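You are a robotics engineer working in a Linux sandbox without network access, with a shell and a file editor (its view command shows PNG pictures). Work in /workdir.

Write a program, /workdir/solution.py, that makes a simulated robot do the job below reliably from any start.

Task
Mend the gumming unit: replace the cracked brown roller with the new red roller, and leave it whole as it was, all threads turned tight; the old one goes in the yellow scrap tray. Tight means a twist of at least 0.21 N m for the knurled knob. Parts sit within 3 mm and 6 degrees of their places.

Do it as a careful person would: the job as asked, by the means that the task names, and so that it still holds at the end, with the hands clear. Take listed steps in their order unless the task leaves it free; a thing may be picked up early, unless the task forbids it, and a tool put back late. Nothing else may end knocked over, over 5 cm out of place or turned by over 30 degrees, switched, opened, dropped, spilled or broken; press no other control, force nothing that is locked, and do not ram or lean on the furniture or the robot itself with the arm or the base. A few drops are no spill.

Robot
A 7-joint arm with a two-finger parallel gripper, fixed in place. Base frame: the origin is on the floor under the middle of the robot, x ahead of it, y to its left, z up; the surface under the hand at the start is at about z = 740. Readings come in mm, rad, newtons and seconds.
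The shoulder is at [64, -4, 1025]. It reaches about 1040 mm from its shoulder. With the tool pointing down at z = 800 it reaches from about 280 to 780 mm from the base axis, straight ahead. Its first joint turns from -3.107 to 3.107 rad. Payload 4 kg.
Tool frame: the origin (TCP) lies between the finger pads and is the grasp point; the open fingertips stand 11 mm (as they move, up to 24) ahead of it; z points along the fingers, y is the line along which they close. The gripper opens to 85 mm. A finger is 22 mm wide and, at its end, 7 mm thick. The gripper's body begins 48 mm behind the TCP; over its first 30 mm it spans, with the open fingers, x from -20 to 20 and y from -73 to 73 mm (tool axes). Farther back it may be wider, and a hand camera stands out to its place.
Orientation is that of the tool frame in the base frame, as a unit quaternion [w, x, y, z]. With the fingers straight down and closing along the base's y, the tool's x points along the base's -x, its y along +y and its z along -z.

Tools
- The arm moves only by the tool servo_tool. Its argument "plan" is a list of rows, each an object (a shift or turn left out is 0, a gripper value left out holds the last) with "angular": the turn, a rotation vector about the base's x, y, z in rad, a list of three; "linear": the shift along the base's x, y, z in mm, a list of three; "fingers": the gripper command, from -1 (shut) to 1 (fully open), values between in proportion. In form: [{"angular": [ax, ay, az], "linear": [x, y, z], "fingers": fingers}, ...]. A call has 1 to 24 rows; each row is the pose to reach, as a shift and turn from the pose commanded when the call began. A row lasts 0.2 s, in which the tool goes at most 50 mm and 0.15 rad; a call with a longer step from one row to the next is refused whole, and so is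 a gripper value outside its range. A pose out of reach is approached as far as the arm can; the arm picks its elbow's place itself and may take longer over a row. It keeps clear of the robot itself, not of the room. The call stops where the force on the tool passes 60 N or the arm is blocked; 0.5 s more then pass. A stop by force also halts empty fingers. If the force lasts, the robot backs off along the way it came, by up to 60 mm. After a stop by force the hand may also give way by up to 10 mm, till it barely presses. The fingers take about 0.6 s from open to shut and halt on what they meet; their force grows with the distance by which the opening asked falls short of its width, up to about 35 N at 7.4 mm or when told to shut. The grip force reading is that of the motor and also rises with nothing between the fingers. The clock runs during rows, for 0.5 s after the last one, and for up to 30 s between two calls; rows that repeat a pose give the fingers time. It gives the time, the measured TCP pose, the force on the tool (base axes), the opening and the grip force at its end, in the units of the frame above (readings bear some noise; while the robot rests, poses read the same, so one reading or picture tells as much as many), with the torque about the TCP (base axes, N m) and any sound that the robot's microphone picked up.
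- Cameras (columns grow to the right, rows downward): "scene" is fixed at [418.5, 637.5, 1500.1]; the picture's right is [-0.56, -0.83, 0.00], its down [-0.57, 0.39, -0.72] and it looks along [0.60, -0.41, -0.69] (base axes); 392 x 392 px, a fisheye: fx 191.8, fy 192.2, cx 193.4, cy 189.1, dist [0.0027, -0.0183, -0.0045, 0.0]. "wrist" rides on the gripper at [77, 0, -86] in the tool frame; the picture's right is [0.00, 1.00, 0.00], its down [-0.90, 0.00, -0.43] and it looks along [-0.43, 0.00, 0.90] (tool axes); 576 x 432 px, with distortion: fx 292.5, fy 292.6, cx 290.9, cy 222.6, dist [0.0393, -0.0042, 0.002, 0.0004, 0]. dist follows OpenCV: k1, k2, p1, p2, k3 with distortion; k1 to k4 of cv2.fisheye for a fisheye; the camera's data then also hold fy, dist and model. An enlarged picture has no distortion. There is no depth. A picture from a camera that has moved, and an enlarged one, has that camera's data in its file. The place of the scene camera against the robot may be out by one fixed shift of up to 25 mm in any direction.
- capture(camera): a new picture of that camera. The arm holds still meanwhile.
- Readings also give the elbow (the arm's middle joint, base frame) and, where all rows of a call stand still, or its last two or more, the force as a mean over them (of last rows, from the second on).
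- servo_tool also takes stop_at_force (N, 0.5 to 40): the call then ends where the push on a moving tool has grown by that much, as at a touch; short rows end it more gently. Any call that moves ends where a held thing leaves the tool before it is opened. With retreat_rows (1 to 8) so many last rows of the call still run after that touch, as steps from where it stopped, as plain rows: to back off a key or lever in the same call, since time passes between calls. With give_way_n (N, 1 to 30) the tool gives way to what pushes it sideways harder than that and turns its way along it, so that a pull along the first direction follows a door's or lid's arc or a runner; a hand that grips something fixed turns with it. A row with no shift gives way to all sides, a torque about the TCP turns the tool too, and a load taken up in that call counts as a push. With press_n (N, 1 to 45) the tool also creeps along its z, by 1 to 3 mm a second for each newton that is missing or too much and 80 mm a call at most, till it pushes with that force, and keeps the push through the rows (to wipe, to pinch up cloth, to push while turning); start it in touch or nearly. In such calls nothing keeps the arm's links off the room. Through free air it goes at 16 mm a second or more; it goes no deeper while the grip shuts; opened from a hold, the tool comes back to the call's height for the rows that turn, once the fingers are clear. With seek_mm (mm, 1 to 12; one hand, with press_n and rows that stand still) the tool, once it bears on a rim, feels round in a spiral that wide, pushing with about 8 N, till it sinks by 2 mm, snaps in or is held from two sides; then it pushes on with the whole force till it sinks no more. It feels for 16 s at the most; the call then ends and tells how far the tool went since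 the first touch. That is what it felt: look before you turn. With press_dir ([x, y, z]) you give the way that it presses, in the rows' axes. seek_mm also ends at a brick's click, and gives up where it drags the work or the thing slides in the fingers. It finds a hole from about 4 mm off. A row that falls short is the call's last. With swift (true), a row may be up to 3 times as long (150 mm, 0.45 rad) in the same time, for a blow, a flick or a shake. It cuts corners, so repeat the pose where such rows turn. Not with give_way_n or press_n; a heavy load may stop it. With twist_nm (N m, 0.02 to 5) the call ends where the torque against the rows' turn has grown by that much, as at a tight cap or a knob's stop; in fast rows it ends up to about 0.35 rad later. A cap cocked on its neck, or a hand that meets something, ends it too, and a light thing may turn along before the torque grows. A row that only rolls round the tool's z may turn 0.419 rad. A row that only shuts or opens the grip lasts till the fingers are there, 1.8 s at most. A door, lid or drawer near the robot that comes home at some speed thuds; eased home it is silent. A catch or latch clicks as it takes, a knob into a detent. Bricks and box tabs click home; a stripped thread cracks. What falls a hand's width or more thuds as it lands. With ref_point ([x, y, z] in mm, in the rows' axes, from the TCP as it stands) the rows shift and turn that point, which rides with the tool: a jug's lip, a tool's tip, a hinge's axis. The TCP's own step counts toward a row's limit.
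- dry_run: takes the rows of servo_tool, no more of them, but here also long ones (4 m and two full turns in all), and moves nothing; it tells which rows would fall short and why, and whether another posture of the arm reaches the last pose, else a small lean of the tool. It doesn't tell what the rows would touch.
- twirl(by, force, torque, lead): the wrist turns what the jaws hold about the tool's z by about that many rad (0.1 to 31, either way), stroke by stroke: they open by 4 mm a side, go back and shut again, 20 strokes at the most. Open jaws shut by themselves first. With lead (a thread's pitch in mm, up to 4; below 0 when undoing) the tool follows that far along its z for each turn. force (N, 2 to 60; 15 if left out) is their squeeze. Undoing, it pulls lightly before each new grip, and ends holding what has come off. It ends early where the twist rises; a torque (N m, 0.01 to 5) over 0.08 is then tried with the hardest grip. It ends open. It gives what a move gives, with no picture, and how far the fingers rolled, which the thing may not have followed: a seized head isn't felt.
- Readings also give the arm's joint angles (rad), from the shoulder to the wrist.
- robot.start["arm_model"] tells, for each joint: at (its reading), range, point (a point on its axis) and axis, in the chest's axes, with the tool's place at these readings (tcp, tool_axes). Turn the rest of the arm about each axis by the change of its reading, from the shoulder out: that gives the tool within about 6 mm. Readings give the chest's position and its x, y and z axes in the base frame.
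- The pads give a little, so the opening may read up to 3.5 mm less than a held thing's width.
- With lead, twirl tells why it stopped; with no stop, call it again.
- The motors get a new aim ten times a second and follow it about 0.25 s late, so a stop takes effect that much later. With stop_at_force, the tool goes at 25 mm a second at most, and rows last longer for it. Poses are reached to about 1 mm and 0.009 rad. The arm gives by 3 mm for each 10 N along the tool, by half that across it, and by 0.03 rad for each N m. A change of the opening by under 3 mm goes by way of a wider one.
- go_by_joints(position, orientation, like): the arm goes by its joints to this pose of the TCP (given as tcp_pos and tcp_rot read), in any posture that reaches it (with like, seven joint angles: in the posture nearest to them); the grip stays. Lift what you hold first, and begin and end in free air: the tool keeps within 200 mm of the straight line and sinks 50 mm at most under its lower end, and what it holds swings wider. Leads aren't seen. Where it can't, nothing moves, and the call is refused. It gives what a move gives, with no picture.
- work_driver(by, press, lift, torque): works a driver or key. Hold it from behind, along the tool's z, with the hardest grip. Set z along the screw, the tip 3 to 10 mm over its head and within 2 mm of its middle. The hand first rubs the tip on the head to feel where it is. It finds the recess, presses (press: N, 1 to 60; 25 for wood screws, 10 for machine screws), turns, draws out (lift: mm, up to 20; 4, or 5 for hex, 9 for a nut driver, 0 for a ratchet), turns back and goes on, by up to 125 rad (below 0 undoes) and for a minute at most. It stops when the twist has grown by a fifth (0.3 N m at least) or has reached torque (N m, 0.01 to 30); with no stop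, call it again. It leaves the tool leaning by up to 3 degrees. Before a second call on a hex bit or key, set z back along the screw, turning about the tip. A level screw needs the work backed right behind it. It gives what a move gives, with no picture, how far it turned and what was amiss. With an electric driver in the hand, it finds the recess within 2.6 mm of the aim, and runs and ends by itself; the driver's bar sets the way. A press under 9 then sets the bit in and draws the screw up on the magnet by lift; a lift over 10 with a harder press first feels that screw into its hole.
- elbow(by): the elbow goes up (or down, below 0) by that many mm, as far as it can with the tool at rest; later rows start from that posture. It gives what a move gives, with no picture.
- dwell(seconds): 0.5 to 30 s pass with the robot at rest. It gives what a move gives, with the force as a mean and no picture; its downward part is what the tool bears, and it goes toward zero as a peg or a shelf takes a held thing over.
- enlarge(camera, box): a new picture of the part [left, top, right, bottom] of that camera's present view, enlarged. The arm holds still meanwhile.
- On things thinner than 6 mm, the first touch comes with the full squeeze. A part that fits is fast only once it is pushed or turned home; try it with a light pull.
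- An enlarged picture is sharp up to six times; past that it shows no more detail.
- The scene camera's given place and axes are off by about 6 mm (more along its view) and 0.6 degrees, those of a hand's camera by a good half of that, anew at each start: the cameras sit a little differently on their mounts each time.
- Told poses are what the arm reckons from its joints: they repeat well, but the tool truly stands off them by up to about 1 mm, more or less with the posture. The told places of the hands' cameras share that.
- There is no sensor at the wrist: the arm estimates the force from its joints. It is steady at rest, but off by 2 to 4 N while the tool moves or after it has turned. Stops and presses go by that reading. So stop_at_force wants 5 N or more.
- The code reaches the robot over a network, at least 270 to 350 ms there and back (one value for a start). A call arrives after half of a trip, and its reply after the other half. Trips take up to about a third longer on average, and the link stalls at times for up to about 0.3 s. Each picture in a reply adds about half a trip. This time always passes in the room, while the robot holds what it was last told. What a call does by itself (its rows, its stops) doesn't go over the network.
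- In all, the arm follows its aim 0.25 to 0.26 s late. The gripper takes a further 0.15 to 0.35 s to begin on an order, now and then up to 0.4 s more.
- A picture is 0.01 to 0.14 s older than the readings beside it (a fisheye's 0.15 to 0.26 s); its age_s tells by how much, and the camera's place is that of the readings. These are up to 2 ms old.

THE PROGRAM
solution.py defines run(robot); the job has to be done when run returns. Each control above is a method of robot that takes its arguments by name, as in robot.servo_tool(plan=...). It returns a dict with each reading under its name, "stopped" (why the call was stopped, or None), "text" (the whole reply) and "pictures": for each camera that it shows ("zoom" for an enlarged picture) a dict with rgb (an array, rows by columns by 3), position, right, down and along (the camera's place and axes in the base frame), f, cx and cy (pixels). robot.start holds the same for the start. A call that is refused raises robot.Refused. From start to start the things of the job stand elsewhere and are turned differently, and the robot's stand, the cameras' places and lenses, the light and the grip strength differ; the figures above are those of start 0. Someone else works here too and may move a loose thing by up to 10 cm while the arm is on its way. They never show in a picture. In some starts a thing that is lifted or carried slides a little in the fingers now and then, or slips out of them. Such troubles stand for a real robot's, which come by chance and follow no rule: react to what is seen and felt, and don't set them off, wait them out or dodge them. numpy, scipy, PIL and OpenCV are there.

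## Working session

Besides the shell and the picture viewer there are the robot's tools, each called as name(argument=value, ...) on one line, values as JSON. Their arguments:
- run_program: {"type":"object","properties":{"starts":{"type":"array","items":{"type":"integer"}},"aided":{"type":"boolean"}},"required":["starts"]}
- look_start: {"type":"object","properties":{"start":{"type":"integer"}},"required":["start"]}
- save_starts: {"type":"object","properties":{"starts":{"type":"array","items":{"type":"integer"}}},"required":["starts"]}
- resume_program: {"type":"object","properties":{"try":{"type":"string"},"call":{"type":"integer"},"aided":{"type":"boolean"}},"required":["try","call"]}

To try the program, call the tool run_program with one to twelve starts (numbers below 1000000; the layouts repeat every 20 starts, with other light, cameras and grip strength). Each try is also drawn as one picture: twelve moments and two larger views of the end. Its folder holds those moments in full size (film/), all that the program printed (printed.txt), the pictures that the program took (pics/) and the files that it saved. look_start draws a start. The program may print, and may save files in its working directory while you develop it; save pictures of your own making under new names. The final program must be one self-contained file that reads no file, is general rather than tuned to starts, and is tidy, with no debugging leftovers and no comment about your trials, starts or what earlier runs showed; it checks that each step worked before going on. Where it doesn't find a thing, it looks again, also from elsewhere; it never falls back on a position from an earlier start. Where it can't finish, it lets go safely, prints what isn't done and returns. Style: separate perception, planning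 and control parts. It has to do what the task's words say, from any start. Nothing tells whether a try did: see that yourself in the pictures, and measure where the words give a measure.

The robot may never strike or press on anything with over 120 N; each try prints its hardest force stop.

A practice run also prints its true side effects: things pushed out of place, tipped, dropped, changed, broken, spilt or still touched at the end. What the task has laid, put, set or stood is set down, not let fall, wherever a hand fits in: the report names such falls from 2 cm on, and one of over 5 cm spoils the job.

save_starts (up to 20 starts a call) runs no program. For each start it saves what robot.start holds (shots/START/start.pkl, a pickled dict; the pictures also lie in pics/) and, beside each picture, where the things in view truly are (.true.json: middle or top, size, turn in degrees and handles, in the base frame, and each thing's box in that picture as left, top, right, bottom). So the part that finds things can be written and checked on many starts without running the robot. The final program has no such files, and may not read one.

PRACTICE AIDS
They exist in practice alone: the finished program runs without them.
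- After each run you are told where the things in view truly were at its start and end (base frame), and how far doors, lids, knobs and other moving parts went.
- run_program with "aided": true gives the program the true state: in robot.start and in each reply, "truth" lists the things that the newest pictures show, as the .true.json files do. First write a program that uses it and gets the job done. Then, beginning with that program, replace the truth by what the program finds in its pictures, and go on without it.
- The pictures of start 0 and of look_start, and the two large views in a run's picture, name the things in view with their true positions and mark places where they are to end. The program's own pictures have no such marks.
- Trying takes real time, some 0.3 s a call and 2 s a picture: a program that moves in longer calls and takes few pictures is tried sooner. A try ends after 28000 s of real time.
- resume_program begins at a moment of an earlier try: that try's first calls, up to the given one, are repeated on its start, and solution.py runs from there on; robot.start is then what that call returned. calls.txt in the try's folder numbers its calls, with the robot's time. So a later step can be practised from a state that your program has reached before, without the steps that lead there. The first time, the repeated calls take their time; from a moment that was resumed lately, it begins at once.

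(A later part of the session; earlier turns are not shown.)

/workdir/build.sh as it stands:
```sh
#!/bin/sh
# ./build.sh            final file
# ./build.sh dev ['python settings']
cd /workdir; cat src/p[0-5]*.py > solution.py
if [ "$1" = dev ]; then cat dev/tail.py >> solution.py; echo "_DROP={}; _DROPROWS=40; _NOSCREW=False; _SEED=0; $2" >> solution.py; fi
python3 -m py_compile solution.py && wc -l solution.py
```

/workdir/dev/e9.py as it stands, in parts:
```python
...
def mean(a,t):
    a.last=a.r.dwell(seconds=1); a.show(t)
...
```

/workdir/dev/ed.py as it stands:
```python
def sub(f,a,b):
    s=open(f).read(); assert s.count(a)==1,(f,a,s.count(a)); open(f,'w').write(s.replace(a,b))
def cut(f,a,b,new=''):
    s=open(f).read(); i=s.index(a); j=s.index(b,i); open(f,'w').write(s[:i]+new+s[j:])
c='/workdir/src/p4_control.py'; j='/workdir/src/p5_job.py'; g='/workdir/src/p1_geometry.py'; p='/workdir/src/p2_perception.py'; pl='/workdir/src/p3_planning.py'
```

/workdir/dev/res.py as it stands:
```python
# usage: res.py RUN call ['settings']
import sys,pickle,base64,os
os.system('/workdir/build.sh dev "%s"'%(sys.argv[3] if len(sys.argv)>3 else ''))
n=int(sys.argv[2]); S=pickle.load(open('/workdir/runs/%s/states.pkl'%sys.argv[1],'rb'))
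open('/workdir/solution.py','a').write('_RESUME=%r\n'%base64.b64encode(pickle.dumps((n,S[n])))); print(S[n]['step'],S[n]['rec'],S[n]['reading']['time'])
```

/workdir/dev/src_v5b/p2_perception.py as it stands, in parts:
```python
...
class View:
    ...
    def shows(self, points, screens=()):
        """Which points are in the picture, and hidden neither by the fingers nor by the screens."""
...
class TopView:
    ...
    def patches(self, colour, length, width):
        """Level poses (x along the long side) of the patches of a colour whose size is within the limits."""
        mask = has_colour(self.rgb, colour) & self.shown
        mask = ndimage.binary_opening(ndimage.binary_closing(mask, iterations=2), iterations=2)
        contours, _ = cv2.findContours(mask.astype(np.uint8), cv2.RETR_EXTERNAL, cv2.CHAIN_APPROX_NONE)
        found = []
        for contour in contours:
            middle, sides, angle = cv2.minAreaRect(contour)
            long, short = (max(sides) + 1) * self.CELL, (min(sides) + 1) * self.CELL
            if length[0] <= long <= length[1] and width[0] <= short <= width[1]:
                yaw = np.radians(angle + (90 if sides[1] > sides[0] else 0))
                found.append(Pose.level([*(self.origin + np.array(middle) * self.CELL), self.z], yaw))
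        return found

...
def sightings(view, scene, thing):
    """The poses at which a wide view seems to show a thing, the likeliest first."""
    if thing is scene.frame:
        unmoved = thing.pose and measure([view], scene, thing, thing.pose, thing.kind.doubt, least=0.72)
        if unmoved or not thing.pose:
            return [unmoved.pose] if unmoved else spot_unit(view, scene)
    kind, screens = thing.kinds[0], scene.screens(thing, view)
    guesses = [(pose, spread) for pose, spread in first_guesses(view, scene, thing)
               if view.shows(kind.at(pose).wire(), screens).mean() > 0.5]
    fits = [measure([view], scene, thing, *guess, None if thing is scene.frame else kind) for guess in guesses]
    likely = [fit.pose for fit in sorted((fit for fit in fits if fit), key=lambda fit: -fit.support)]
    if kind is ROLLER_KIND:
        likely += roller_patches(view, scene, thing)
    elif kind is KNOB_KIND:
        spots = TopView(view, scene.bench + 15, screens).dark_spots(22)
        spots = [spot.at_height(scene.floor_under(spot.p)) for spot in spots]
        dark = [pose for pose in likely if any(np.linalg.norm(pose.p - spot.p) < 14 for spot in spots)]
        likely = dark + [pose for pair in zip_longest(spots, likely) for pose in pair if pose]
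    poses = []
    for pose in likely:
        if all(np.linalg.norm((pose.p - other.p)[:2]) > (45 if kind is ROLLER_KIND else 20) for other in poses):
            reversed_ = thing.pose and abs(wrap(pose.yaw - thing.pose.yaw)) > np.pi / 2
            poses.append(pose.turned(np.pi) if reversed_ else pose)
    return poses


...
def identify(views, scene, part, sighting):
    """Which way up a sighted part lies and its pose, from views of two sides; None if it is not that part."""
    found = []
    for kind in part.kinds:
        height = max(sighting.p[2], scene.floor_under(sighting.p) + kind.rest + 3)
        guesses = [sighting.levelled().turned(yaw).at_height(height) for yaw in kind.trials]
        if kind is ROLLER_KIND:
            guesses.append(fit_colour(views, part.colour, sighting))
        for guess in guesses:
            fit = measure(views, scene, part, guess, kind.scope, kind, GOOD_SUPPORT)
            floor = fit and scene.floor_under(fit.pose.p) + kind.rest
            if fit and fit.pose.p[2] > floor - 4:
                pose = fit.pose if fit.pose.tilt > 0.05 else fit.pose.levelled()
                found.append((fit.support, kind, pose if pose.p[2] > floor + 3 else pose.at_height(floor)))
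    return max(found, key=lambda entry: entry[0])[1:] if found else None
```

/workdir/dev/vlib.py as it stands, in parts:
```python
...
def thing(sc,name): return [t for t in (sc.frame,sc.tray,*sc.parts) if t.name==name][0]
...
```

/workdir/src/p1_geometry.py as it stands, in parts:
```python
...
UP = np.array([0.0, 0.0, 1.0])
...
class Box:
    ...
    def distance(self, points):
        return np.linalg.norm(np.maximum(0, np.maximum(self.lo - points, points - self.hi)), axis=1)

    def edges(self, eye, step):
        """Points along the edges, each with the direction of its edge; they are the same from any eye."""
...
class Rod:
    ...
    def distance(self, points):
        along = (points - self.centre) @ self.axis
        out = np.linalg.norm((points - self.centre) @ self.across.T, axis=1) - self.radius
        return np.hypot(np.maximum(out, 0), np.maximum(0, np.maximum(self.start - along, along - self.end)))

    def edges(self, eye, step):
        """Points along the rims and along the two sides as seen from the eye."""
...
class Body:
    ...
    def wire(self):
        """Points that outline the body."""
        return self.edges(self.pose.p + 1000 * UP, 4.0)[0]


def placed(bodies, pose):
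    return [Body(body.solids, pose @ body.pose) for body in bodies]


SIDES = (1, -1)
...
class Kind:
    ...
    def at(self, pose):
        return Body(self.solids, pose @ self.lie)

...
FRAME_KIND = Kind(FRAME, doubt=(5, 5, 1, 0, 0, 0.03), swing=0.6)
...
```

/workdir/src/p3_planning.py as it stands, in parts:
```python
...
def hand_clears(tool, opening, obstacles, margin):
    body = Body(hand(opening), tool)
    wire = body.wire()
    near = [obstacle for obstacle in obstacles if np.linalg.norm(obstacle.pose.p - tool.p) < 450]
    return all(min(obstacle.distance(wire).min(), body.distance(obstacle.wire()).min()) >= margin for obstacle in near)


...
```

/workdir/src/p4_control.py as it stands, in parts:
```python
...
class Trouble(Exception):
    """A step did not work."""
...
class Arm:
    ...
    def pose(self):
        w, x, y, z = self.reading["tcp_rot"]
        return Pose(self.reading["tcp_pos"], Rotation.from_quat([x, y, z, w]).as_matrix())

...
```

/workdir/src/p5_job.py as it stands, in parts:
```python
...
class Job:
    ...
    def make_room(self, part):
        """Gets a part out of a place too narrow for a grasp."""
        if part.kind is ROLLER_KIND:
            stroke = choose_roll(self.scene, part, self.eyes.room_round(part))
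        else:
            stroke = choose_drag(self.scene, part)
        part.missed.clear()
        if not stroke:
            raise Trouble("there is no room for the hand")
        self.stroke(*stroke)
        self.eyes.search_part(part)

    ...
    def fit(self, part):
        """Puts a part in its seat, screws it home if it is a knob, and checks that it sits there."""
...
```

```bash
cd /workdir && cat > dev/e11.py <<'EOF'
exec(open('/workdir/dev/ed.py').read())
# 1. core points and rejection of fits inside the frame
sub(g,'''        return self.edges(self.pose.p + 1000 * UP, 4.0)[0]
''','''        return self.edges(self.pose.p + 1000 * UP, 4.0)[0]

    def core(self, share):
        """The outline, shrunk about its middle to that share of its size."""
        wire = self.wire()
        return wire.mean(axis=0) + share * (wire - wire.mean(axis=0))
''')
sub(p,'''    wire = body.wire()
    points = wire.mean(axis=0) + 0.65 * (wire - wire.mean(axis=0))
    points = points[view.shows(points, screens)]
''','''    points = body.core(0.65)
    points = points[view.shows(points, screens)]
''')
sub(p,'''    found = []
    for kind in part.kinds:
        height = max(''','''    found, frame = [], FRAME_KIND.at(scene.frame.pose)
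    for kind in part.kinds:
        height = max(''')
sub(p,'''            if fit and fit.pose.p[2] > floor - 4:
''','''            if fit and fit.pose.p[2] > floor - 4 and (frame.distance(kind.at(fit.pose).core(0.5)) == 0).mean() < 0.25:
''')
# 3.
sub(j,'''        if not stroke:
            raise Trouble("there is no room for the hand")
''','''        if not stroke:
            self.scene.lost = part
            raise Trouble("there is no room for the hand")
''')
EOF
python3 dev/e11.py; grep -n "SEARCH\|INSPECTED\|TROUBLE\|STATE\|ATTEMPT" runs/047_start412/log.txt | tail -60
```

```text
414: 901.1 TROUBLE in take the fingers met something on the way down
416: 901.1 STATE 273
449: 950.1 ATTEMPT home left keeper
450: 950.1 STATE 300
453: 954.1 SEARCH frame
456: 956.5 SEARCH left keeper
472: 973.4 INSPECTED True left keeper kind 0  (array([ 283.6 , -210.23,  740.08]), 116, np.float64(0.0)) true ([283.0, -210.0, 747.0], -154.0, 0) v75
496: 999.0 STATE 326
510:1011.3 STATE 334
525:1024.8 STATE 343
540:1038.2 STATE 352
555:1051.7 STATE 361
569:1065.1 ATTEMPT fit the blue roller
570:1065.1 STATE 370
619:1118.0 ATTEMPT fit the right keeper
620:1118.0 STATE 402
624:1121.2 SEARCH frame
627:1125.4 SEARCH right keeper
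642:1143.3 INSPECTED True right keeper kind 0  (array([ 529.73, -245.14,  810.66]), 0, np.float64(0.0)) true ([325.0, -57.0, 747.0], -28.0, 0) v94
648:1148.5 TROUBLE in make_room there is no room for the hand
649:1148.5 TROUBLE in set_right there is no room for the hand
650:1148.5 TROUBLE in take there is no room for the hand
652:1148.5 STATE 414
660:1152.6 TROUBLE in make_room there is no room for the hand
661:1152.6 TROUBLE in set_right there is no room for the hand
662:1152.6 TROUBLE in take there is no room for the hand
664:1152.6 STATE 417
672:1157.0 TROUBLE in make_room there is no room for the hand
673:1157.0 TROUBLE in set_right there is no room for the hand
674:1157.0 TROUBLE in take there is no room for the hand
676:1157.0 STATE 420
684:1161.3 TROUBLE in make_room there is no room for the hand
685:1161.3 TROUBLE in set_right there is no room for the hand
686:1161.3 TROUBLE in take there is no room for the hand
688:1161.3 STATE 423
696:1165.5 TROUBLE in make_room there is no room for the hand
697:1165.5 TROUBLE in set_right there is no room for the hand
698:1165.5 TROUBLE in take there is no room for the hand
700:1165.5 STATE 426
708:1169.7 TROUBLE in make_room there is no room for the hand
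709:1169.7 TROUBLE in set_right there is no room for the hand
710:1169.7 TROUBLE in take there is no room for the hand
712:1169.7 STATE 429
720:1174.0 TROUBLE in make_room there is no room for the hand
721:1174.0 TROUBLE in set_right there is no room for the hand
722:1174.0 TROUBLE in take there is no room for the hand
724:1174.0 STATE 432
732:1178.1 TROUBLE in make_room there is no room for the hand
733:1178.1 TROUBLE in set_right there is no room for the hand
734:1178.1 TROUBLE in take there is no room for the hand
736:1178.1 STATE 435
744:1182.0 TROUBLE in make_room there is no room for the hand
745:1182.0 TROUBLE in set_right there is no room for the hand
746:1182.0 TROUBLE in take there is no room for the hand
748:1182.0 STATE 438
756:1186.1 TROUBLE in make_room there is no room for the hand
757:1186.1 TROUBLE in set_right there is no room for the hand
758:1186.1 TROUBLE in take there is no room for the hand
759:1186.1 ATTEMPT withdraw
760:1186.1 STATE 441
```

```bash
cd /workdir && cat > dev/e12.py <<'EOF'
exec(open('/workdir/dev/ed.py').read())
sub(p,'''    """The poses at which a wide view seems to show a thing, the likeliest first."""
    if thing is scene.frame:
''','''    """The poses at which a wide view seems to show a thing: first those that fit well and are near its last place."""
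    def merit(fit):
        return fit.support - (np.linalg.norm(fit.pose.p - thing.pose.p) / 700 if thing.pose else 0)

    if thing is scene.frame:
''')
sub(p,'''    likely = [fit.pose for fit in sorted((fit for fit in fits if fit), key=lambda fit: -fit.support)]
''','''    likely = [fit.pose for fit in sorted(filter(None, fits), key=merit, reverse=True)]
''')
EOF
python3 dev/e12.py; sed -n 619,647p runs/047_start412/log.txt | cut -c1-200; python3 dev/res.py 047_start412 402 "_STEPS=2"
```

```text
1118.0 ATTEMPT fit the right keeper
1118.0 STATE 402
1118.0 TAKE right keeper
1121.2   > servo   7 [-199.2  -70.2    0. ] [ 0.3 -0.   0. ]  -> [330.9, -210.5, 904.7] F [1.4, -0.6, -1.8] Mz -0.17 w 30.2 j3/7 1.567 0.042 
1121.2   fit v91 KEEPER up1 sup 0.00 at [ 331.12 -211.09  740.17] yaw -1.571 d [0. 0. 0.] r[0. 0. 0.] 
1121.2 SEARCH frame
1125.4   > servo   14 [151.2  85.2 130.2] [-0.26 -0.19  1.27]  -> [481.9, -125.3, 1035.5] F [-1.4, -0.9, -3.1] Mz 0.01 w 85.0 j3/7 1.557 0.593 
1125.4   fit v92 FRAME up1 sup 0.92 at [ 530.43 -140.27  740.04] yaw -0.003 d [-0.05 -0.19 -0.04] r[0. 0. 0.] 
1125.4 SEARCH right keeper
1128.4   > servo   6 [-133.   -99.6   -0.1] [ 0.   -0.   -0.37]  -> [348.9, -224.8, 1035.3] F [-1.8, 2.0, -3.3] Mz -0.14 w 85.0 j3/7 2.012 0.581 
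1128.4   fit v93 KEEPER up1 sup 0.74 at [ 478.99 -402.04  742.14] yaw -1.346 d [-0.53  1.26  2.06] r[ 0.  0. 50.] 
1128.4   fit v93 KEEPER up1 sup 0.60 at [ 480.57 -410.32  741.62] yaw -1.424 d [-3.05 -0.24  1.54] r[  0.   0. -28.] 
1128.4   fit v93 KEEPER up1 sup 0.51 at [ 482.53 -424.03  738.6 ] yaw -1.397 d [-0.15 -2.32 -1.48] r[ 0.  0. -0.] 
1128.4   fit v93 KEEPER up1 sup 0.68 at [ 530.7  -245.39  822.51] yaw -0.003 d [ 0.54 -0.13 -3.54] r[  0. 104.   0.] 
1128.4   fit v93 KEEPER up1 sup 0.57 at [ 531.14 -245.27  826.59] yaw -0.003 d [ 0.98  0.   -6.46] r[   0. -233.   -0.] 
1128.4   fit v93 KEEPER up1 sup 0.51 at [ 532.14 -245.32  837.23] yaw -0.003 d [ 1.97 -0.05 -2.82] r[-0. 32. -0.] 
1128.4   fit v93 KEEPER up1 sup 0.49 at [ 529.75 -245.31  841.4 ] yaw -0.003 d [-0.41 -0.04 -5.65] r[ 0. 63. -0.] 
1128.4   fit v93 KEEPER up1 sup 0.44 at [ 528.86 -245.2   855.52] yaw -0.003 d [-1.3   0.06  1.48] r[  -0. -123.    0.] 
1128.4 INSPECT right keeper
1138.4   > servo   14 [228.6  13.1  24.9] [0.01 0.32 1.27]  -> [577.6, -212.4, 1059.6] F [-2.3, 0.0, -1.3] Mz -0.15 w 85.0 j3/7 0.911 1.337 
1143.3   > servo   18 [-47.5 -91.    0.2] [-0.   0.  -2.2]  -> [529.9, -302.9, 1059.7] F [-0.8, 1.5, -1.9] Mz -0.15 w 85.0 j3/7 1.34 -0.517 
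1143.3   fit v94 KEEPER up1 sup 0.63 at [ 529.73 -245.14  810.66] yaw -0.003 d [ -0.97   0.25 -11.85] r[-25.  -0.  -1.] 
1143.3   fit v94 KEEPER up-0 sup 0.54 at [ 530.59 -245.09  811.63] yaw 1.554 d [  0.3    0.11 -10.88] r[-30.   6. -14.] 
1143.3 INSPECTED True right keeper kind 0  (array([ 529.73, -245.14,  810.66]), 0, np.float64(0.0)) true ([325.0, -57.0, 747.0], -28.0, 0) v94
1143.3 SET_RIGHT right keeper
1143.3 SURVEY
1148.5   > servo   16 [-85. 163.  95.] [-0.24 -0.24  1.56]  -> [445.4, -140.5, 1155.0] F [-1.6, 1.9, -2.5] Mz -0.23 w 85.0 j3/7 1.492 0.478 
1148.5   fit v96 FRAME up1 sup 0.87 at [ 530.79 -140.28  740.22] yaw -0.003 d [ 0.36 -0.02  0.17] r[ 0.  0. -0.] 
1148.5 MAKE_ROOM right keeper
1879 solution.py
fit the right keeper False 1118.0
```

resume_program(try="047_start412", call=402, aided=true)

```text
start 412: the program ran to its end; ended at 1304 s after 94 calls; force stops 0; side effects: none; picture: runs/048_start412/film.png
truly, at the start (base frame, mm): red roller middle [575.0, -381.0, 764.0], turned -18.0 degrees; blue roller middle [530.0, -140.0, 814.0], turned -90.0 degrees; bearing keeper middle [530.0, -35.0, 833.0], turned -90.0 degrees; bearing keeper middle [530.0, -245.0, 833.0], turned -90.0 degrees; knurled knob middle [503.0, -35.0, 849.0], turned -90.0 degrees; knurled knob middle [503.0, -245.0, 849.0], turned -90.0 degrees; cracked brown roller middle [530.0, -140.0, 778.0], turned -90.0 degrees; scrap top [590.0, 200.0, 744.0], turned -90.0 degrees; roller frame middle [530.0, -140.0, 796.0], turned -90.0 degrees; yellow scrap tray middle [590.0, 200.0, 755.0], turned -90.0 degrees
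truly, at the end (base frame, mm): red roller middle [531.0, -140.0, 778.0], turned -90.0 degrees; blue roller middle [530.0, -140.0, 814.0], turned -90.0 degrees; bearing keeper middle [530.0, -245.0, 833.0], turned 90.0 degrees; bearing keeper middle [531.0, -35.0, 833.0], turned 90.0 degrees; knurled knob middle [342.0, 21.0, 749.0], turned 90.0 degrees; knurled knob middle [332.0, -299.0, 749.0], turned 144.0 degrees; cracked brown roller middle [592.0, 200.0, 762.0], turned 0.0 degrees; scrap top [591.0, 201.0, 744.0], turned -90.0 degrees; roller frame middle [530.0, -140.0, 796.0], turned -90.0 degrees; yellow scrap tray middle [591.0, 201.0, 755.0], turned -90.0 degrees; roller leaflet middle [848.0, -163.0, 873.0], turned -88.0 degrees
left: []
```

```bash
cd /workdir && grep -v "  > \|  fit " runs/048_start412/log.txt | cut -c1-220
```

```text
   0.0 ATTEMPT fit the right keeper
   0.0 STATE 402
   0.0 TAKE right keeper
1120.8 SEARCH frame
1125.0 SEARCH right keeper
1128.0 INSPECT right keeper
1142.7 INSPECTED False right keeper kind 0  False true ([325.0, -57.0, 747.0], -28.0, 0) v3
1142.7 INSPECT right keeper
1152.8 INSPECTED False right keeper kind 0  False true ([325.0, -57.0, 747.0], -28.0, 0) v5
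1156.6 INSPECT right keeper
1172.1 INSPECTED False right keeper kind 0  False true ([325.0, -57.0, 747.0], -28.0, 0) v8
1176.1 INSPECT right keeper
1192.1 INSPECTED True right keeper kind 0  (array([325.3 , -57.6 , 740.08]), -118, np.float64(0.0)) true ([325.0, -57.0, 747.0], -28.0, 0) v11
1198.7 LIFT right keeper
1207.6 INSERT right keeper
1207.6 ALIGN right keeper frame
1211.8 GRIP [-0.04  0.25  0.51] r[0. 0. 0.] aim-pose [-0.05  0.1   0.2 ] r[-0. -1.  1.]
1211.8 LOWER
1220.4 GAP 13.51 right keeper
1222.0 ALIGN right keeper frame
1224.5 GRIP [0.07 0.24 0.52] r[-0. -6.  1.] aim-pose [0.04 0.11 0.4 ] r[0. 1. 2.]
1224.5 LOWER
1232.1 GAP 23.79 right keeper
1233.3 ALIGN right keeper frame
1235.7 GRIP [0.22 0.24 0.4 ] r[ -0. -13.   1.] aim-pose [ 0.4  -0.21 -0.33] r[-1. -1. -3.]
1235.7 LOWER
1243.2 GAP 24.18 right keeper
1244.5 ALIGN right keeper frame
1246.9 GRIP [0.48 0.24 0.39] r[ -0. -28.   1.] aim-pose [ 0.05  0.76 -0.2 ] r[-1. -3.  2.]
1246.9 LOWER
1257.3 GAP -0.06 right keeper
1260.2 CHECK_SEATED right keeper
1262.7 SEATED right keeper [ 0.3  -0.1   0.06]
1262.7 ATTEMPT fit the left keeper
1262.7 STATE 473
1262.7 TAKE left keeper
1270.7 LIFT left keeper
1279.8 INSERT left keeper
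1279.8 ALIGN left keeper frame
1283.5 GRIP [-0.73  0.21  0.19] r[0. 0. 2.] aim-pose [ 0.35 -0.17  0.07] r[-0. -1. -5.]
1283.5 LOWER
1294.0 GAP -0.18 left keeper
1296.6 CHECK_SEATED left keeper
1299.1 SEATED left keeper [ 0.7  -0.04  0.2 ]
1299.1 ATTEMPT withdraw
1299.1 STATE 494
```

```bash
cd /workdir && awk '$1+0>=1198 && $1+0<=1262' runs/048_start412/log.txt | cut -c1-230
```

```text
1198.7   > servo   4 [  0.   0. -89.] [ 0. -0.  0.]  -> [325.5, -57.0, 816.3] F [0.0, -1.6, -1.2] Mz 0.01 w 29.5 j3/7 1.625 -0.461 
1198.7   fit v14 KEEPER up1 sup 0.92 at [325.53 -57.27 740.26] yaw -2.057 d [ 0.01 -0.06 -0.05] r[ 0.  0. -0.] 
1198.7 LIFT right keeper
1200.3   > servo   1 [-0.  -0.1  0. ] [ 0. -0. -0.]  -> [325.4, -57.0, 816.2] F [0.1, -1.4, -1.4] Mz 0.1 w 29.5 j3/7 1.625 -0.461 
1202.9   > servo   9 [  0.    0.  -43.9] [ 0. -0.  0.] {'stop_at_force': 7} -> [325.8, -57.0, 772.4] F [0.0, 1.8, -0.9] Mz -0.13 w 29.5 j3/7 1.48 -0.363 
1204.5   > servo   2 [0. 0. 0.] [0. 0. 0.]  -> [325.7, -57.1, 772.5] F [0.5, 1.9, -0.1] Mz -0.08 w 15.5 j3/7 1.48 -0.361 
1205.8   > servo   2 [0. 0. 8.] [ 0.  0. -0.] {'stop_at_force': 12} -> [326.0, -57.6, 780.4] F [-1.7, 0.0, -0.5] Mz -0.33 w 15.5 j3/7 1.503 -0.382 
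1207.6   > servo   5 [  0.    0.  124.8] [-0. -0.  0.]  -> [325.6, -57.0, 904.9] F [0.7, -0.7, 0.7] Mz -0.15 w 15.5 j3/7 1.888 -0.651 
1207.6 INSERT right keeper
1207.6 ALIGN right keeper frame
1211.8   > servo   17 [ 205.  -188.1    0. ] [-0.    0.    2.05]  -> [530.4, -245.5, 904.7] F [-2.9, 0.1, -1.1] Mz 0.14 w 15.5 j3/7 0.981 0.998 
1211.8   fit v15 KEEPER up1 sup 0.90 at [ 531.04 -245.18  904.48] yaw 3.136 d [-0.04  0.25  0.51] r[0. 0. 0.] 
1211.8   fit v15 FRAME up1 sup 0.83 at [ 530.28 -139.68  740.44] yaw -0.003 d [-0.47  0.68  0.34] r[ 0.  0. -0.] 
1211.8 GRIP [-0.04  0.25  0.51] r[0. 0. 0.] aim-pose [-0.05  0.1   0.2 ] r[-0. -1.  1.]
1211.8 LOWER
1213.7   > servo   1 [-0.4  1.   0. ] [-0. -0.  0.]  -> [530.3, -244.4, 904.6] F [-3.0, -0.8, -1.0] Mz -0.04 w 15.5 j3/7 0.981 0.997 
1215.2   > servo   3 [  0.   0. -17.] [-0. -0. -0.]  -> [530.3, -244.0, 887.8] F [-1.5, 0.8, -1.9] Mz -0.1 w 15.5 j3/7 0.963 1.007 
1218.5   > servo   24 [ -0.1  -0.1 -38. ] [-0. -0.  0.] {'stop_at_force': 5.5} -> [530.0, -244.7, 872.3] F [0.2, -1.4, 2.0] Mz 0.24 w 15.5 j3/7 0.965 1.026 ['stopped in row 13: TOUCH']
1220.4   > servo   15 [ -0.1  -0.1 -22.4] [-0. -0.  0.] {'stop_at_force': 11} -> [529.8, -244.9, 872.4] F [-1.4, -0.1, -0.9] Mz -0.26 w 15.5 j3/7 0.958 1.031 ['stopped in row 6: TOUCH']
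1220.4 GAP 13.51 right keeper
1222.0   > servo   4 [ 0.   0.  15.5] [ 0.  0. -0.] {'stop_at_force': 12} -> [530.5, -244.3, 887.5] F [-1.0, 0.1, -2.4] Mz 0.05 w 15.5 j3/7 0.967 1.014 
1222.0 ALIGN right keeper frame
1223.0   > servo   1 [ 0.   0.  17.1] [0. 0. 0.]  -> [530.1, -244.4, 904.7] F [-1.7, -0.5, -0.5] Mz -0.11 w 15.5 j3/7 0.976 0.997 
1224.5   > servo   3 [-0.1 -0.1  0. ] [-0. -0.  0.]  -> [530.1, -244.6, 904.4] F [-1.3, -0.7, -0.1] Mz -0.05 w 15.5 j3/7 0.976 0.997 
1224.5   fit v16 KEEPER up1 sup 0.90 at [ 531.27 -243.87  904.55] yaw 3.137 d [ 0.12 -0.01  0.02] r[-0. -6.  0.] 
1224.5   fit v16 FRAME up1 sup 0.83 at [ 530.49 -139.75  740.45] yaw -0.003 d [ 0.22 -0.07  0.01] r[ 0.  0. -0.] 
1224.5 GRIP [0.07 0.24 0.52] r[-0. -6.  1.] aim-pose [0.04 0.11 0.4 ] r[0. 1. 2.]
1224.5 LOWER
1226.7   > servo   1 [ 0. -0.  0.] [-0.   -0.01  0.  ]  -> [530.1, -244.7, 904.2] F [-0.9, -0.4, -0.1] Mz 0.02 w 15.5 j3/7 0.972 1.005 
1228.1   > servo   3 [  0.    0.  -16.9] [ 0. -0. -0.]  -> [530.5, -244.3, 887.9] F [-1.5, 0.2, -1.6] Mz -0.06 w 15.5 j3/7 0.955 1.016 
1230.2   > servo   24 [ -0.1  -0.1 -38. ] [ 0. -0. -0.] {'stop_at_force': 5.5} -> [530.5, -244.3, 883.2] F [0.3, -0.5, 1.2] Mz -0.03 w 15.5 j3/7 0.949 1.018 ['stopped in row 6: TOUCH']
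1232.1   > servo   21 [ -0.1  -0.1 -33.3] [ 0. -0. -0.] {'stop_at_force': 11} -> [530.4, -244.5, 882.7] F [0.0, 0.5, -0.1] Mz 0.05 w 15.5 j3/7 0.944 1.014 ['stopped in row 5: TOUCH']
1232.1 GAP 23.79 right keeper
1233.3   > servo   2 [0.  0.  5.2] [0. 0. 0.] {'stop_at_force': 12} -> [530.6, -244.4, 888.0] F [-1.7, -0.2, -1.4] Mz 0.07 w 15.5 j3/7 0.948 1.009 
1233.3 ALIGN right keeper frame
1234.3   > servo   1 [ 0.   0.  17.1] [0. 0. 0.]  -> [530.6, -244.1, 905.9] F [-0.5, -0.3, -1.6] Mz 0.1 w 15.5 j3/7 0.956 0.991 
1235.7   > servo   3 [ 0.9 -0.1  0. ] [ 0. -0. -0.]  -> [531.7, -244.2, 905.5] F [0.1, -0.6, -1.4] Mz 0.04 w 15.5 j3/7 0.955 0.99 
1235.7   fit v17 KEEPER up1 sup 0.92 at [ 532.76 -243.88  905.67] yaw -3.140 d [ 0.16  0.   -0.13] r[ 0. -7.  0.] 
1235.7   fit v17 FRAME up1 sup 0.84 at [ 530.48 -139.9   740.18] yaw -0.003 d [-0.01 -0.15 -0.27] r[ 0.  0. -0.] 
1235.7 GRIP [0.22 0.24 0.4 ] r[ -0. -13.   1.] aim-pose [ 0.4  -0.21 -0.33] r[-1. -1. -3.]
1235.7 LOWER
1237.8   > servo   1 [-0.4 -0.3  0. ] [ 0.   -0.01 -0.  ]  -> [531.0, -244.8, 904.9] F [0.4, -0.4, -0.8] Mz -0.08 w 15.5 j3/7 0.953 0.997 
1239.2   > servo   3 [  0.    0.  -17.6] [ 0. -0. -0.]  -> [530.4, -245.3, 888.0] F [-0.4, -0.3, 2.1] Mz 0.17 w 15.5 j3/7 0.935 1.011 
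1241.3   > servo   24 [  0.2   0.2 -38.2] [0. 0. 0.] {'stop_at_force': 5.5} -> [530.6, -245.2, 883.5] F [-0.6, 0.3, 0.9] Mz -0.02 w 15.5 j3/7 0.929 1.011 ['stopped in row 6: TOUCH']
1243.2   > servo   22 [  0.2   0.2 -34. ] [0. 0. 0.] {'stop_at_force': 11} -> [530.9, -245.3, 882.7] F [0.0, 0.1, -0.1] Mz 0.24 w 15.5 j3/7 0.925 1.004 ['stopped in row 6: TOUCH']
1243.2 GAP 24.18 right keeper
1244.5   > servo   2 [0.  0.  4.8] [0. 0. 0.] {'stop_at_force': 12} -> [530.9, -245.1, 887.8] F [-0.1, -1.1, -1.4] Mz -0.12 w 15.5 j3/7 0.927 0.998 
1244.5 ALIGN right keeper frame
1245.5   > servo   1 [ 0.   0.  17.5] [0. 0. 0.]  -> [530.5, -246.0, 905.0] F [1.1, -0.8, 0.0] Mz -0.44 w 15.5 j3/7 0.935 0.983 
1246.9   > servo   3 [-1.8  0.2  0. ] [0. 0. 0.]  -> [529.0, -245.8, 905.3] F [0.9, -0.7, -0.5] Mz -0.19 w 15.5 j3/7 0.935 0.984 
1246.9   fit v18 KEEPER up1 sup 0.89 at [ 530.31 -245.61  905.68] yaw 3.137 d [ 0.27  0.   -0.01] r[  0. -15.   0.] 
1246.9   fit v18 FRAME up1 sup 0.85 at [ 530.44 -139.96  740.14] yaw -0.003 d [-0.04 -0.06 -0.04] r[0. 0. 0.] 
1246.9 GRIP [0.48 0.24 0.39] r[ -0. -28.   1.] aim-pose [ 0.05  0.76 -0.2 ] r[-1. -3.  2.]
1246.9 LOWER
1248.9   > servo   1 [-0.3  0.3  0. ] [ 0.   -0.02  0.  ]  -> [528.9, -244.7, 905.2] F [1.8, -0.9, -1.6] Mz -0.11 w 15.5 j3/7 0.934 0.995 
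1250.3   > servo   3 [  0.    0.  -17.6] [ 0. -0. -0.]  -> [528.2, -245.1, 887.7] F [1.6, -1.1, -0.5] Mz 0.0 w 15.5 j3/7 0.913 1.014 
1253.8   > servo   24 [  0.1   0.1 -38.1] [-0.  0.  0.] {'stop_at_force': 5.5} -> [529.0, -245.0, 871.8] F [-0.6, 1.5, -0.8] Mz -0.12 w 15.5 j3/7 0.892 1.025 ['stopped in row 13: TOUCH']
1257.3   > servo   14 [  0.1   0.1 -22.3] [-0.  0.  0.] {'stop_at_force': 11} -> [528.7, -245.3, 858.4] F [0.0, 0.2, 0.4] Mz 0.11 w 15.5 j3/7 0.874 1.033 ['stopped in row 14: TOUCH']
1257.3 GAP -0.06 right keeper
1259.0   > servo   2 [0. 0. 0.] [0. 0. 0.]  -> [528.8, -245.4, 858.4] F [-0.2, -0.4, 0.0] Mz 0.15 w 30.2 j3/7 0.874 1.033 
1260.2   > servo   2 [ 0.  0. 20.] [0. 0. 0.]  -> [528.9, -245.1, 878.1] F [-1.4, -1.6, -2.3] Mz -0.09 w 30.2 j3/7 0.887 1.012 
1260.2 CHECK_SEATED right keeper
1261.2   > servo   1 [ 0.   0.  26.6] [0. 0. 0.]  -> [529.0, -245.2, 904.6] F [-1.7, -1.0, -2.3] Mz -0.16 w 30.2 j3/7 0.901 0.983 
```

```bash
cd /workdir && ./build.sh && awk 'length>120{print FILENAME": "FNR}' solution.py; python3 -m pyflakes solution.py 2>&1 | head; python3 - <<'EOF'
import ast,re
s=open('/workdir/solution.py').read()
t=ast.parse(s)
names=set()
for n in ast.walk(t):
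    if isinstance(n,(ast.FunctionDef,ast.ClassDef)): names.add(n.name)
for n in t.body:
    if isinstance(n,ast.Assign):
        for x in ast.walk(n.targets[0]):
            if isinstance(x,ast.Name): names.add(x.id)
print([n for n in names if len(re.findall(r'\b'+n+r'\b',s))<2])
EOF
cp solution.py dev/final_v2.py; rm -rf dev/src_v6; cp -r src dev/src_v6
```

```text
1784 solution.py
python3.13: No module named pyflakes
['run', '__call__', '__matmul__']
```

run_program(starts=[500,501,502,503,504,505,506,507,508,509])

```text
start 500: the program ran to its end; ended at 1436 s after 326 calls; force stops 0; side effects: none; picture: runs/049_start500/film.png
truly, at the start (base frame, mm): red roller middle [413.0, -92.0, 758.0], turned -79.0 degrees; blue roller middle [580.0, -40.0, 814.0], turned -90.0 degrees; bearing keeper middle [580.0, 65.0, 833.0], turned -90.0 degrees; bearing keeper middle [580.0, -145.0, 833.0], turned -90.0 degrees; knurled knob middle [553.0, 65.0, 849.0], turned -90.0 degrees; knurled knob middle [553.0, -145.0, 849.0], turned -90.0 degrees; cracked brown roller middle [580.0, -40.0, 778.0], turned -90.0 degrees; scrap top [640.0, 300.0, 744.0], turned -90.0 degrees; roller frame middle [580.0, -40.0, 796.0], turned -90.0 degrees; roller cradle middle [630.0, -310.0, 755.0], turned 0.0 degrees
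truly, at the end (base frame, mm): red roller middle [580.0, -40.0, 778.0], turned -90.0 degrees; blue roller middle [580.0, -39.0, 814.0], turned -90.0 degrees; bearing keeper middle [579.0, 65.0, 833.0], turned -90.0 degrees; bearing keeper middle [580.0, -144.0, 833.0], turned -90.0 degrees; knurled knob middle [553.0, 65.0, 849.0], turned 38.0 degrees; knurled knob middle [553.0, -145.0, 849.0], turned 85.0 degrees; cracked brown roller middle [641.0, 302.0, 762.0], turned -180.0 degrees; scrap top [640.0, 300.0, 744.0], turned -90.0 degrees; yellow scrap tray middle [640.0, 300.0, 755.0], turned -90.0 degrees; roller frame middle [580.0, -40.0, 796.0], turned -90.0 degrees
take off the left keeper: it slipped out of the fingers
The unit is mended.

start 501: the program ran to its end; ended at 1349 s after 310 calls; force stops 0; side effects: none; picture: runs/049_start501/film.png
truly, at the start (base frame, mm): red roller middle [638.0, -426.0, 767.0], turned 12.0 degrees; blue roller middle [680.0, -90.0, 814.0], turned -90.0 degrees; bearing keeper middle [680.0, 15.0, 833.0], turned -90.0 degrees; bearing keeper middle [680.0, -195.0, 833.0], turned -90.0 degrees; knurled knob middle [653.0, 15.0, 849.0], turned -90.0 degrees; knurled knob middle [653.0, -195.0, 849.0], turned -90.0 degrees; cracked brown roller middle [680.0, -90.0, 778.0], turned -90.0 degrees; scrap top [740.0, 250.0, 744.0], turned -90.0 degrees; roller cradle middle [632.0, -396.0, 755.0], turned 12.0 degrees; roller frame middle [680.0, -90.0, 796.0], turned -90.0 degrees; punch die middle [630.0, -540.0, 750.0], turned 90.0 degrees
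truly, at the end (base frame, mm): red roller middle [680.0, -89.0, 778.0], turned 90.0 degrees; blue roller middle [680.0, -89.0, 814.0], turned -90.0 degrees; bearing keeper middle [680.0, 16.0, 833.0], turned -90.0 degrees; bearing keeper middle [680.0, -194.0, 833.0], turned -90.0 degrees; knurled knob middle [653.0, 15.0, 849.0], turned 49.0 degrees; knurled knob middle [653.0, -195.0, 849.0], turned 100.0 degrees; cracked brown roller middle [740.0, 251.0, 762.0], turned 0.0 degrees; scrap top [740.0, 250.0, 744.0], turned -90.0 degrees; yellow scrap tray middle [740.0, 250.0, 755.0], turned -90.0 degrees; roller frame middle [680.0, -90.0, 796.0], turned -90.0 degrees
The unit is mended.

start 502: the program ran to its end; ended at 722 s after 170 calls; force stops 0; side effects: none; picture: runs/049_start502/film.png
truly, at the start (base frame, mm): red roller middle [677.0, 312.0, 764.0], turned -60.0 degrees; blue roller middle [474.0, 488.0, 814.0], turned -45.0 degrees; bearing keeper middle [400.0, 562.0, 833.0], turned -45.0 degrees; bearing keeper middle [548.0, 414.0, 833.0], turned -45.0 degrees; knurled knob middle [380.0, 543.0, 849.0], turned -45.0 degrees; knurled knob middle [529.0, 395.0, 849.0], turned -45.0 degrees; cracked brown roller middle [474.0, 488.0, 778.0], turned -45.0 degrees; scrap top [276.0, 771.0, 744.0], turned -45.0 degrees
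truly, at the end (base frame, mm): red roller middle [677.0, 312.0, 764.0], turned -60.0 degrees; blue roller middle [382.0, 397.0, 758.0], turned -45.0 degrees; bearing keeper middle [290.0, 390.0, 747.0], turned 45.0 degrees; bearing keeper middle [382.0, 299.0, 747.0], turned 45.0 degrees; knurled knob middle [220.0, 460.0, 749.0], turned 135.0 degrees; knurled knob middle [461.0, 249.0, 749.0], turned -46.0 degrees; cracked brown roller middle [474.0, 488.0, 778.0], turned -45.0 degrees; scrap top [276.0, 771.0, 744.0], turned -45.0 degrees; yellow scrap tray middle [276.0, 771.0, 755.0], turned -45.0 degrees; roller frame middle [474.0, 488.0, 796.0], turned -45.0 degrees
put the brown roller in the scrap tray: it is out of reach
put the brown roller in the scrap tray: it is out of reach
put the brown roller in the scrap tray: it is out of reach
put the brown roller in the scrap tray: it is out of reach
put the brown roller in the scrap tray: it is out of reach
put the brown roller in the scrap tray: it is out of reach
put the brown roller in the scrap tray: it is out of reach
put the brown roller in the scrap tray: it is out of reach
put the brown roller in the scrap tray: it is out of reach
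put the brown roller in the scrap tray: it is out of reach
Not done: put the brown roller in the scrap tray; fit the red roller; fit the blue roller; fit the right keeper; fit the left keeper; fit the right knob; fit the left knob; see that the brown roller is still in the scrap tray

start 503: the program ran to its end; ended at 1404 s after 336 calls; force stops 0; side effects: none; picture: runs/049_start503/film.png
truly, at the start (base frame, mm): red roller middle [671.0, -299.0, 764.0], turned -132.0 degrees; blue roller middle [680.0, 10.0, 814.0], turned -90.0 degrees; bearing keeper middle [680.0, 115.0, 833.0], turned -90.0 degrees; bearing keeper middle [680.0, -95.0, 833.0], turned -90.0 degrees; knurled knob middle [653.0, 115.0, 849.0], turned -90.0 degrees; knurled knob middle [653.0, -95.0, 849.0], turned -90.0 degrees; cracked brown roller middle [680.0, 10.0, 778.0], turned -90.0 degrees; scrap top [740.0, 350.0, 744.0], turned -90.0 degrees
truly, at the end (base frame, mm): red roller middle [680.0, 11.0, 778.0], turned -90.0 degrees; blue roller middle [680.0, 11.0, 814.0], turned -90.0 degrees; bearing keeper middle [680.0, 116.0, 833.0], turned -90.0 degrees; bearing keeper middle [681.0, -95.0, 833.0], turned -90.0 degrees; knurled knob middle [653.0, 115.0, 849.0], turned 44.0 degrees; cracked brown roller middle [740.0, 349.0, 762.0], turned 0.0 degrees; scrap top [739.0, 350.0, 744.0], turned -90.0 degrees; yellow scrap tray middle [739.0, 350.0, 755.0], turned -90.0 degrees; roller frame middle [680.0, 10.0, 796.0], turned -90.0 degrees
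truly, parts that move: bench scale tare button slides from 0 (shut) to 2 (open) mm: -0 at the start, -0 to -0 on the way, -0 at the end
The unit is mended.

start 504: the program ran to its end; ended at 1606 s after 443 calls; force stops 0; side effects: none; picture: runs/049_start504/film.png
truly, at the start (base frame, mm): red roller middle [644.0, -346.0, 764.0], turned -25.0 degrees; blue roller middle [580.0, -90.0, 814.0], turned -90.0 degrees; bearing keeper middle [580.0, 15.0, 833.0], turned -90.0 degrees; bearing keeper middle [580.0, -195.0, 833.0], turned -90.0 degrees; knurled knob middle [553.0, 15.0, 849.0], turned -90.0 degrees; knurled knob middle [553.0, -195.0, 849.0], turned -90.0 degrees; cracked brown roller middle [580.0, -90.0, 778.0], turned -90.0 degrees; scrap top [640.0, 250.0, 744.0], turned -90.0 degrees; bench scale tare button middle [19.0, 377.0, 919.0], slid to -0.0 (shut 0.0, open 2.0)
truly, at the end (base frame, mm): red roller middle [580.0, -91.0, 778.0], turned -90.0 degrees; blue roller middle [581.0, -91.0, 814.0], turned -90.0 degrees; bearing keeper middle [580.0, 15.0, 833.0], turned -90.0 degrees; bearing keeper middle [581.0, -195.0, 833.0], turned -90.0 degrees; knurled knob middle [553.0, 15.0, 849.0], turned 11.0 degrees; cracked brown roller middle [641.0, 251.0, 762.0], turned 0.0 degrees; scrap top [640.0, 250.0, 744.0], turned -90.0 degrees; yellow scrap tray middle [640.0, 250.0, 755.0], turned -90.0 degrees; roller frame middle [580.0, -90.0, 796.0], turned -90.0 degrees; roller leaflet middle [893.0, -63.0, 873.0], turned -83.0 degrees
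truly, parts that move: bench scale tare button slides from 0 (shut) to 2 (open) mm: -0 at the start, -0 to -0 on the way, -0 at the end
The unit is mended.

start 505: the program ran to its end; ended at 1400 s after 341 calls; force stops 0; side effects: none; picture: runs/049_start505/film.png
truly, at the start (base frame, mm): red roller middle [155.0, -696.0, 764.0], turned -154.0 degrees; blue roller middle [346.0, -474.0, 814.0], turned -135.0 degrees; bearing keeper middle [421.0, -400.0, 833.0], turned -135.0 degrees; bearing keeper middle [272.0, -548.0, 833.0], turned -135.0 degrees; knurled knob middle [402.0, -380.0, 849.0], turned -135.0 degrees; knurled knob middle [253.0, -529.0, 849.0], turned -135.0 degrees; cracked brown roller middle [346.0, -474.0, 778.0], turned -135.0 degrees; scrap top [629.0, -276.0, 744.0], turned -135.0 degrees; roller frame middle [346.0, -474.0, 796.0], turned -135.0 degrees; roller cradle middle [211.0, -695.0, 755.0], turned -38.0 degrees
truly, at the end (base frame, mm): red roller middle [346.0, -474.0, 778.0], turned -135.0 degrees; blue roller middle [346.0, -474.0, 814.0], turned -135.0 degrees; bearing keeper middle [421.0, -400.0, 833.0], turned -135.0 degrees; bearing keeper middle [272.0, -548.0, 833.0], turned -135.0 degrees; knurled knob middle [401.0, -380.0, 849.0], turned -1.0 degrees; cracked brown roller middle [631.0, -276.0, 762.0], turned -45.0 degrees; scrap top [630.0, -276.0, 744.0], turned -135.0 degrees; yellow scrap tray middle [630.0, -276.0, 755.0], turned -135.0 degrees; roller frame middle [346.0, -474.0, 796.0], turned -135.0 degrees
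The unit is mended.

start 506: the program ran to its end; ended at 1427 s after 349 calls; force stops 0; side effects: none; picture: runs/049_start506/film.png
truly, at the start (base frame, mm): red roller middle [555.0, -181.0, 767.0], turned 13.0 degrees; blue roller middle [580.0, 110.0, 814.0], turned -90.0 degrees; bearing keeper middle [580.0, 215.0, 833.0], turned -90.0 degrees; bearing keeper middle [580.0, 5.0, 833.0], turned -90.0 degrees; knurled knob middle [553.0, 215.0, 849.0], turned -90.0 degrees; knurled knob middle [553.0, 5.0, 849.0], turned -90.0 degrees; cracked brown roller middle [580.0, 110.0, 778.0], turned -90.0 degrees; scrap top [640.0, 450.0, 744.0], turned -90.0 degrees; roller frame middle [580.0, 110.0, 796.0], turned -90.0 degrees
truly, at the end (base frame, mm): red roller middle [580.0, 111.0, 778.0], turned 90.0 degrees; blue roller middle [580.0, 111.0, 814.0], turned -90.0 degrees; bearing keeper middle [580.0, 216.0, 833.0], turned -90.0 degrees; bearing keeper middle [579.0, 6.0, 833.0], turned -90.0 degrees; knurled knob middle [553.0, 215.0, 849.0], turned 178.0 degrees; cracked brown roller middle [640.0, 451.0, 762.0], turned 180.0 degrees; scrap top [639.0, 450.0, 744.0], turned -90.0 degrees; yellow scrap tray middle [639.0, 450.0, 755.0], turned -90.0 degrees; roller frame middle [580.0, 110.0, 796.0], turned -90.0 degrees; roller leaflet middle [836.0, 96.0, 873.0], turned -87.0 degrees
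The unit is mended.

start 507: the program ran to its end; ended at 1426 s after 339 calls; force stops 0; side effects: none; picture: runs/049_start507/film.png
truly, at the start (base frame, mm): red roller middle [526.0, -358.0, 764.0], turned -65.0 degrees; blue roller middle [530.0, -90.0, 814.0], turned -90.0 degrees; bearing keeper middle [530.0, 15.0, 833.0], turned -90.0 degrees; bearing keeper middle [530.0, -195.0, 833.0], turned -90.0 degrees; knurled knob middle [503.0, 15.0, 849.0], turned -90.0 degrees; knurled knob middle [503.0, -195.0, 849.0], turned -90.0 degrees; cracked brown roller middle [530.0, -90.0, 778.0], turned -90.0 degrees; scrap top [590.0, 250.0, 744.0], turned -90.0 degrees; roller frame middle [530.0, -90.0, 796.0], turned -90.0 degrees; yellow scrap tray middle [590.0, 250.0, 755.0], turned -90.0 degrees; roller leaflet middle [834.0, -33.0, 873.0], turned -88.0 degrees
truly, at the end (base frame, mm): red roller middle [530.0, -91.0, 778.0], turned -90.0 degrees; blue roller middle [530.0, -90.0, 814.0], turned -90.0 degrees; bearing keeper middle [529.0, 15.0, 833.0], turned -90.0 degrees; bearing keeper middle [530.0, -195.0, 833.0], turned -90.0 degrees; knurled knob middle [503.0, 15.0, 849.0], turned 55.0 degrees; knurled knob middle [503.0, -195.0, 849.0], turned 103.0 degrees; cracked brown roller middle [590.0, 248.0, 762.0], turned 0.0 degrees; scrap top [590.0, 250.0, 744.0], turned -90.0 degrees; yellow scrap tray middle [590.0, 250.0, 755.0], turned -90.0 degrees; roller leaflet middle [834.0, -33.0, 873.0], turned -88.0 degrees; roller frame middle [530.0, -90.0, 796.0], turned -90.0 degrees
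put the brown roller in the scrap tray: it slipped out of the fingers
The unit is mended.

start 508: the program ran to its end; ended at 1364 s after 310 calls; force stops 0; side effects: none; picture: runs/049_start508/film.png
truly, at the start (base frame, mm): red roller middle [606.0, -340.0, 764.0], turned 93.0 degrees; blue roller middle [580.0, -40.0, 814.0], turned -90.0 degrees; bearing keeper middle [580.0, 65.0, 833.0], turned -90.0 degrees; bearing keeper middle [580.0, -145.0, 833.0], turned -90.0 degrees; knurled knob middle [553.0, 65.0, 849.0], turned -90.0 degrees; knurled knob middle [553.0, -145.0, 849.0], turned -90.0 degrees; cracked brown roller middle [580.0, -40.0, 778.0], turned -90.0 degrees; scrap top [640.0, 300.0, 744.0], turned -90.0 degrees; yellow scrap tray middle [640.0, 300.0, 755.0], turned -90.0 degrees
truly, at the end (base frame, mm): red roller middle [580.0, -40.0, 778.0], turned 90.0 degrees; blue roller middle [580.0, -40.0, 814.0], turned -90.0 degrees; bearing keeper middle [580.0, 65.0, 833.0], turned -90.0 degrees; bearing keeper middle [580.0, -145.0, 833.0], turned -90.0 degrees; knurled knob middle [553.0, 65.0, 849.0], turned 47.0 degrees; knurled knob middle [553.0, -145.0, 849.0], turned 101.0 degrees; cracked brown roller middle [640.0, 300.0, 762.0], turned 0.0 degrees; scrap top [641.0, 300.0, 744.0], turned -90.0 degrees; yellow scrap tray middle [641.0, 300.0, 755.0], turned -90.0 degrees; roller leaflet middle [853.0, -14.0, 873.0], turned -86.0 degrees; roller frame middle [580.0, -40.0, 796.0], turned -90.0 degrees
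The unit is mended.

start 509: the program ran to its end; ended at 1452 s after 346 calls; force stops 0; side effects: none; picture: runs/049_start509/film.png
truly, at the start (base frame, mm): red roller middle [609.0, -268.0, 764.0], turned 78.0 degrees; blue roller middle [630.0, 10.0, 814.0], turned -90.0 degrees; bearing keeper middle [630.0, 115.0, 833.0], turned -90.0 degrees; bearing keeper middle [630.0, -95.0, 833.0], turned -90.0 degrees; knurled knob middle [603.0, 115.0, 849.0], turned -90.0 degrees; knurled knob middle [603.0, -95.0, 849.0], turned -90.0 degrees; cracked brown roller middle [630.0, 10.0, 778.0], turned -90.0 degrees; scrap top [690.0, 350.0, 744.0], turned -90.0 degrees; roller frame middle [630.0, 10.0, 796.0], turned -90.0 degrees
truly, at the end (base frame, mm): red roller middle [629.0, 11.0, 778.0], turned 90.0 degrees; blue roller middle [630.0, 9.0, 814.0], turned -90.0 degrees; bearing keeper middle [629.0, 115.0, 833.0], turned -90.0 degrees; bearing keeper middle [629.0, -95.0, 833.0], turned -90.0 degrees; knurled knob middle [603.0, 115.0, 849.0], turned 48.0 degrees; cracked brown roller middle [690.0, 349.0, 762.0], turned 180.0 degrees; scrap top [691.0, 350.0, 744.0], turned -90.0 degrees; yellow scrap tray middle [691.0, 350.0, 755.0], turned -90.0 degrees; roller frame middle [630.0, 10.0, 796.0], turned -90.0 degrees; roller leaflet middle [898.0, 49.0, 873.0], turned -84.0 degrees
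fit the red roller: the fingers met something on the way down
The unit is mended.
```

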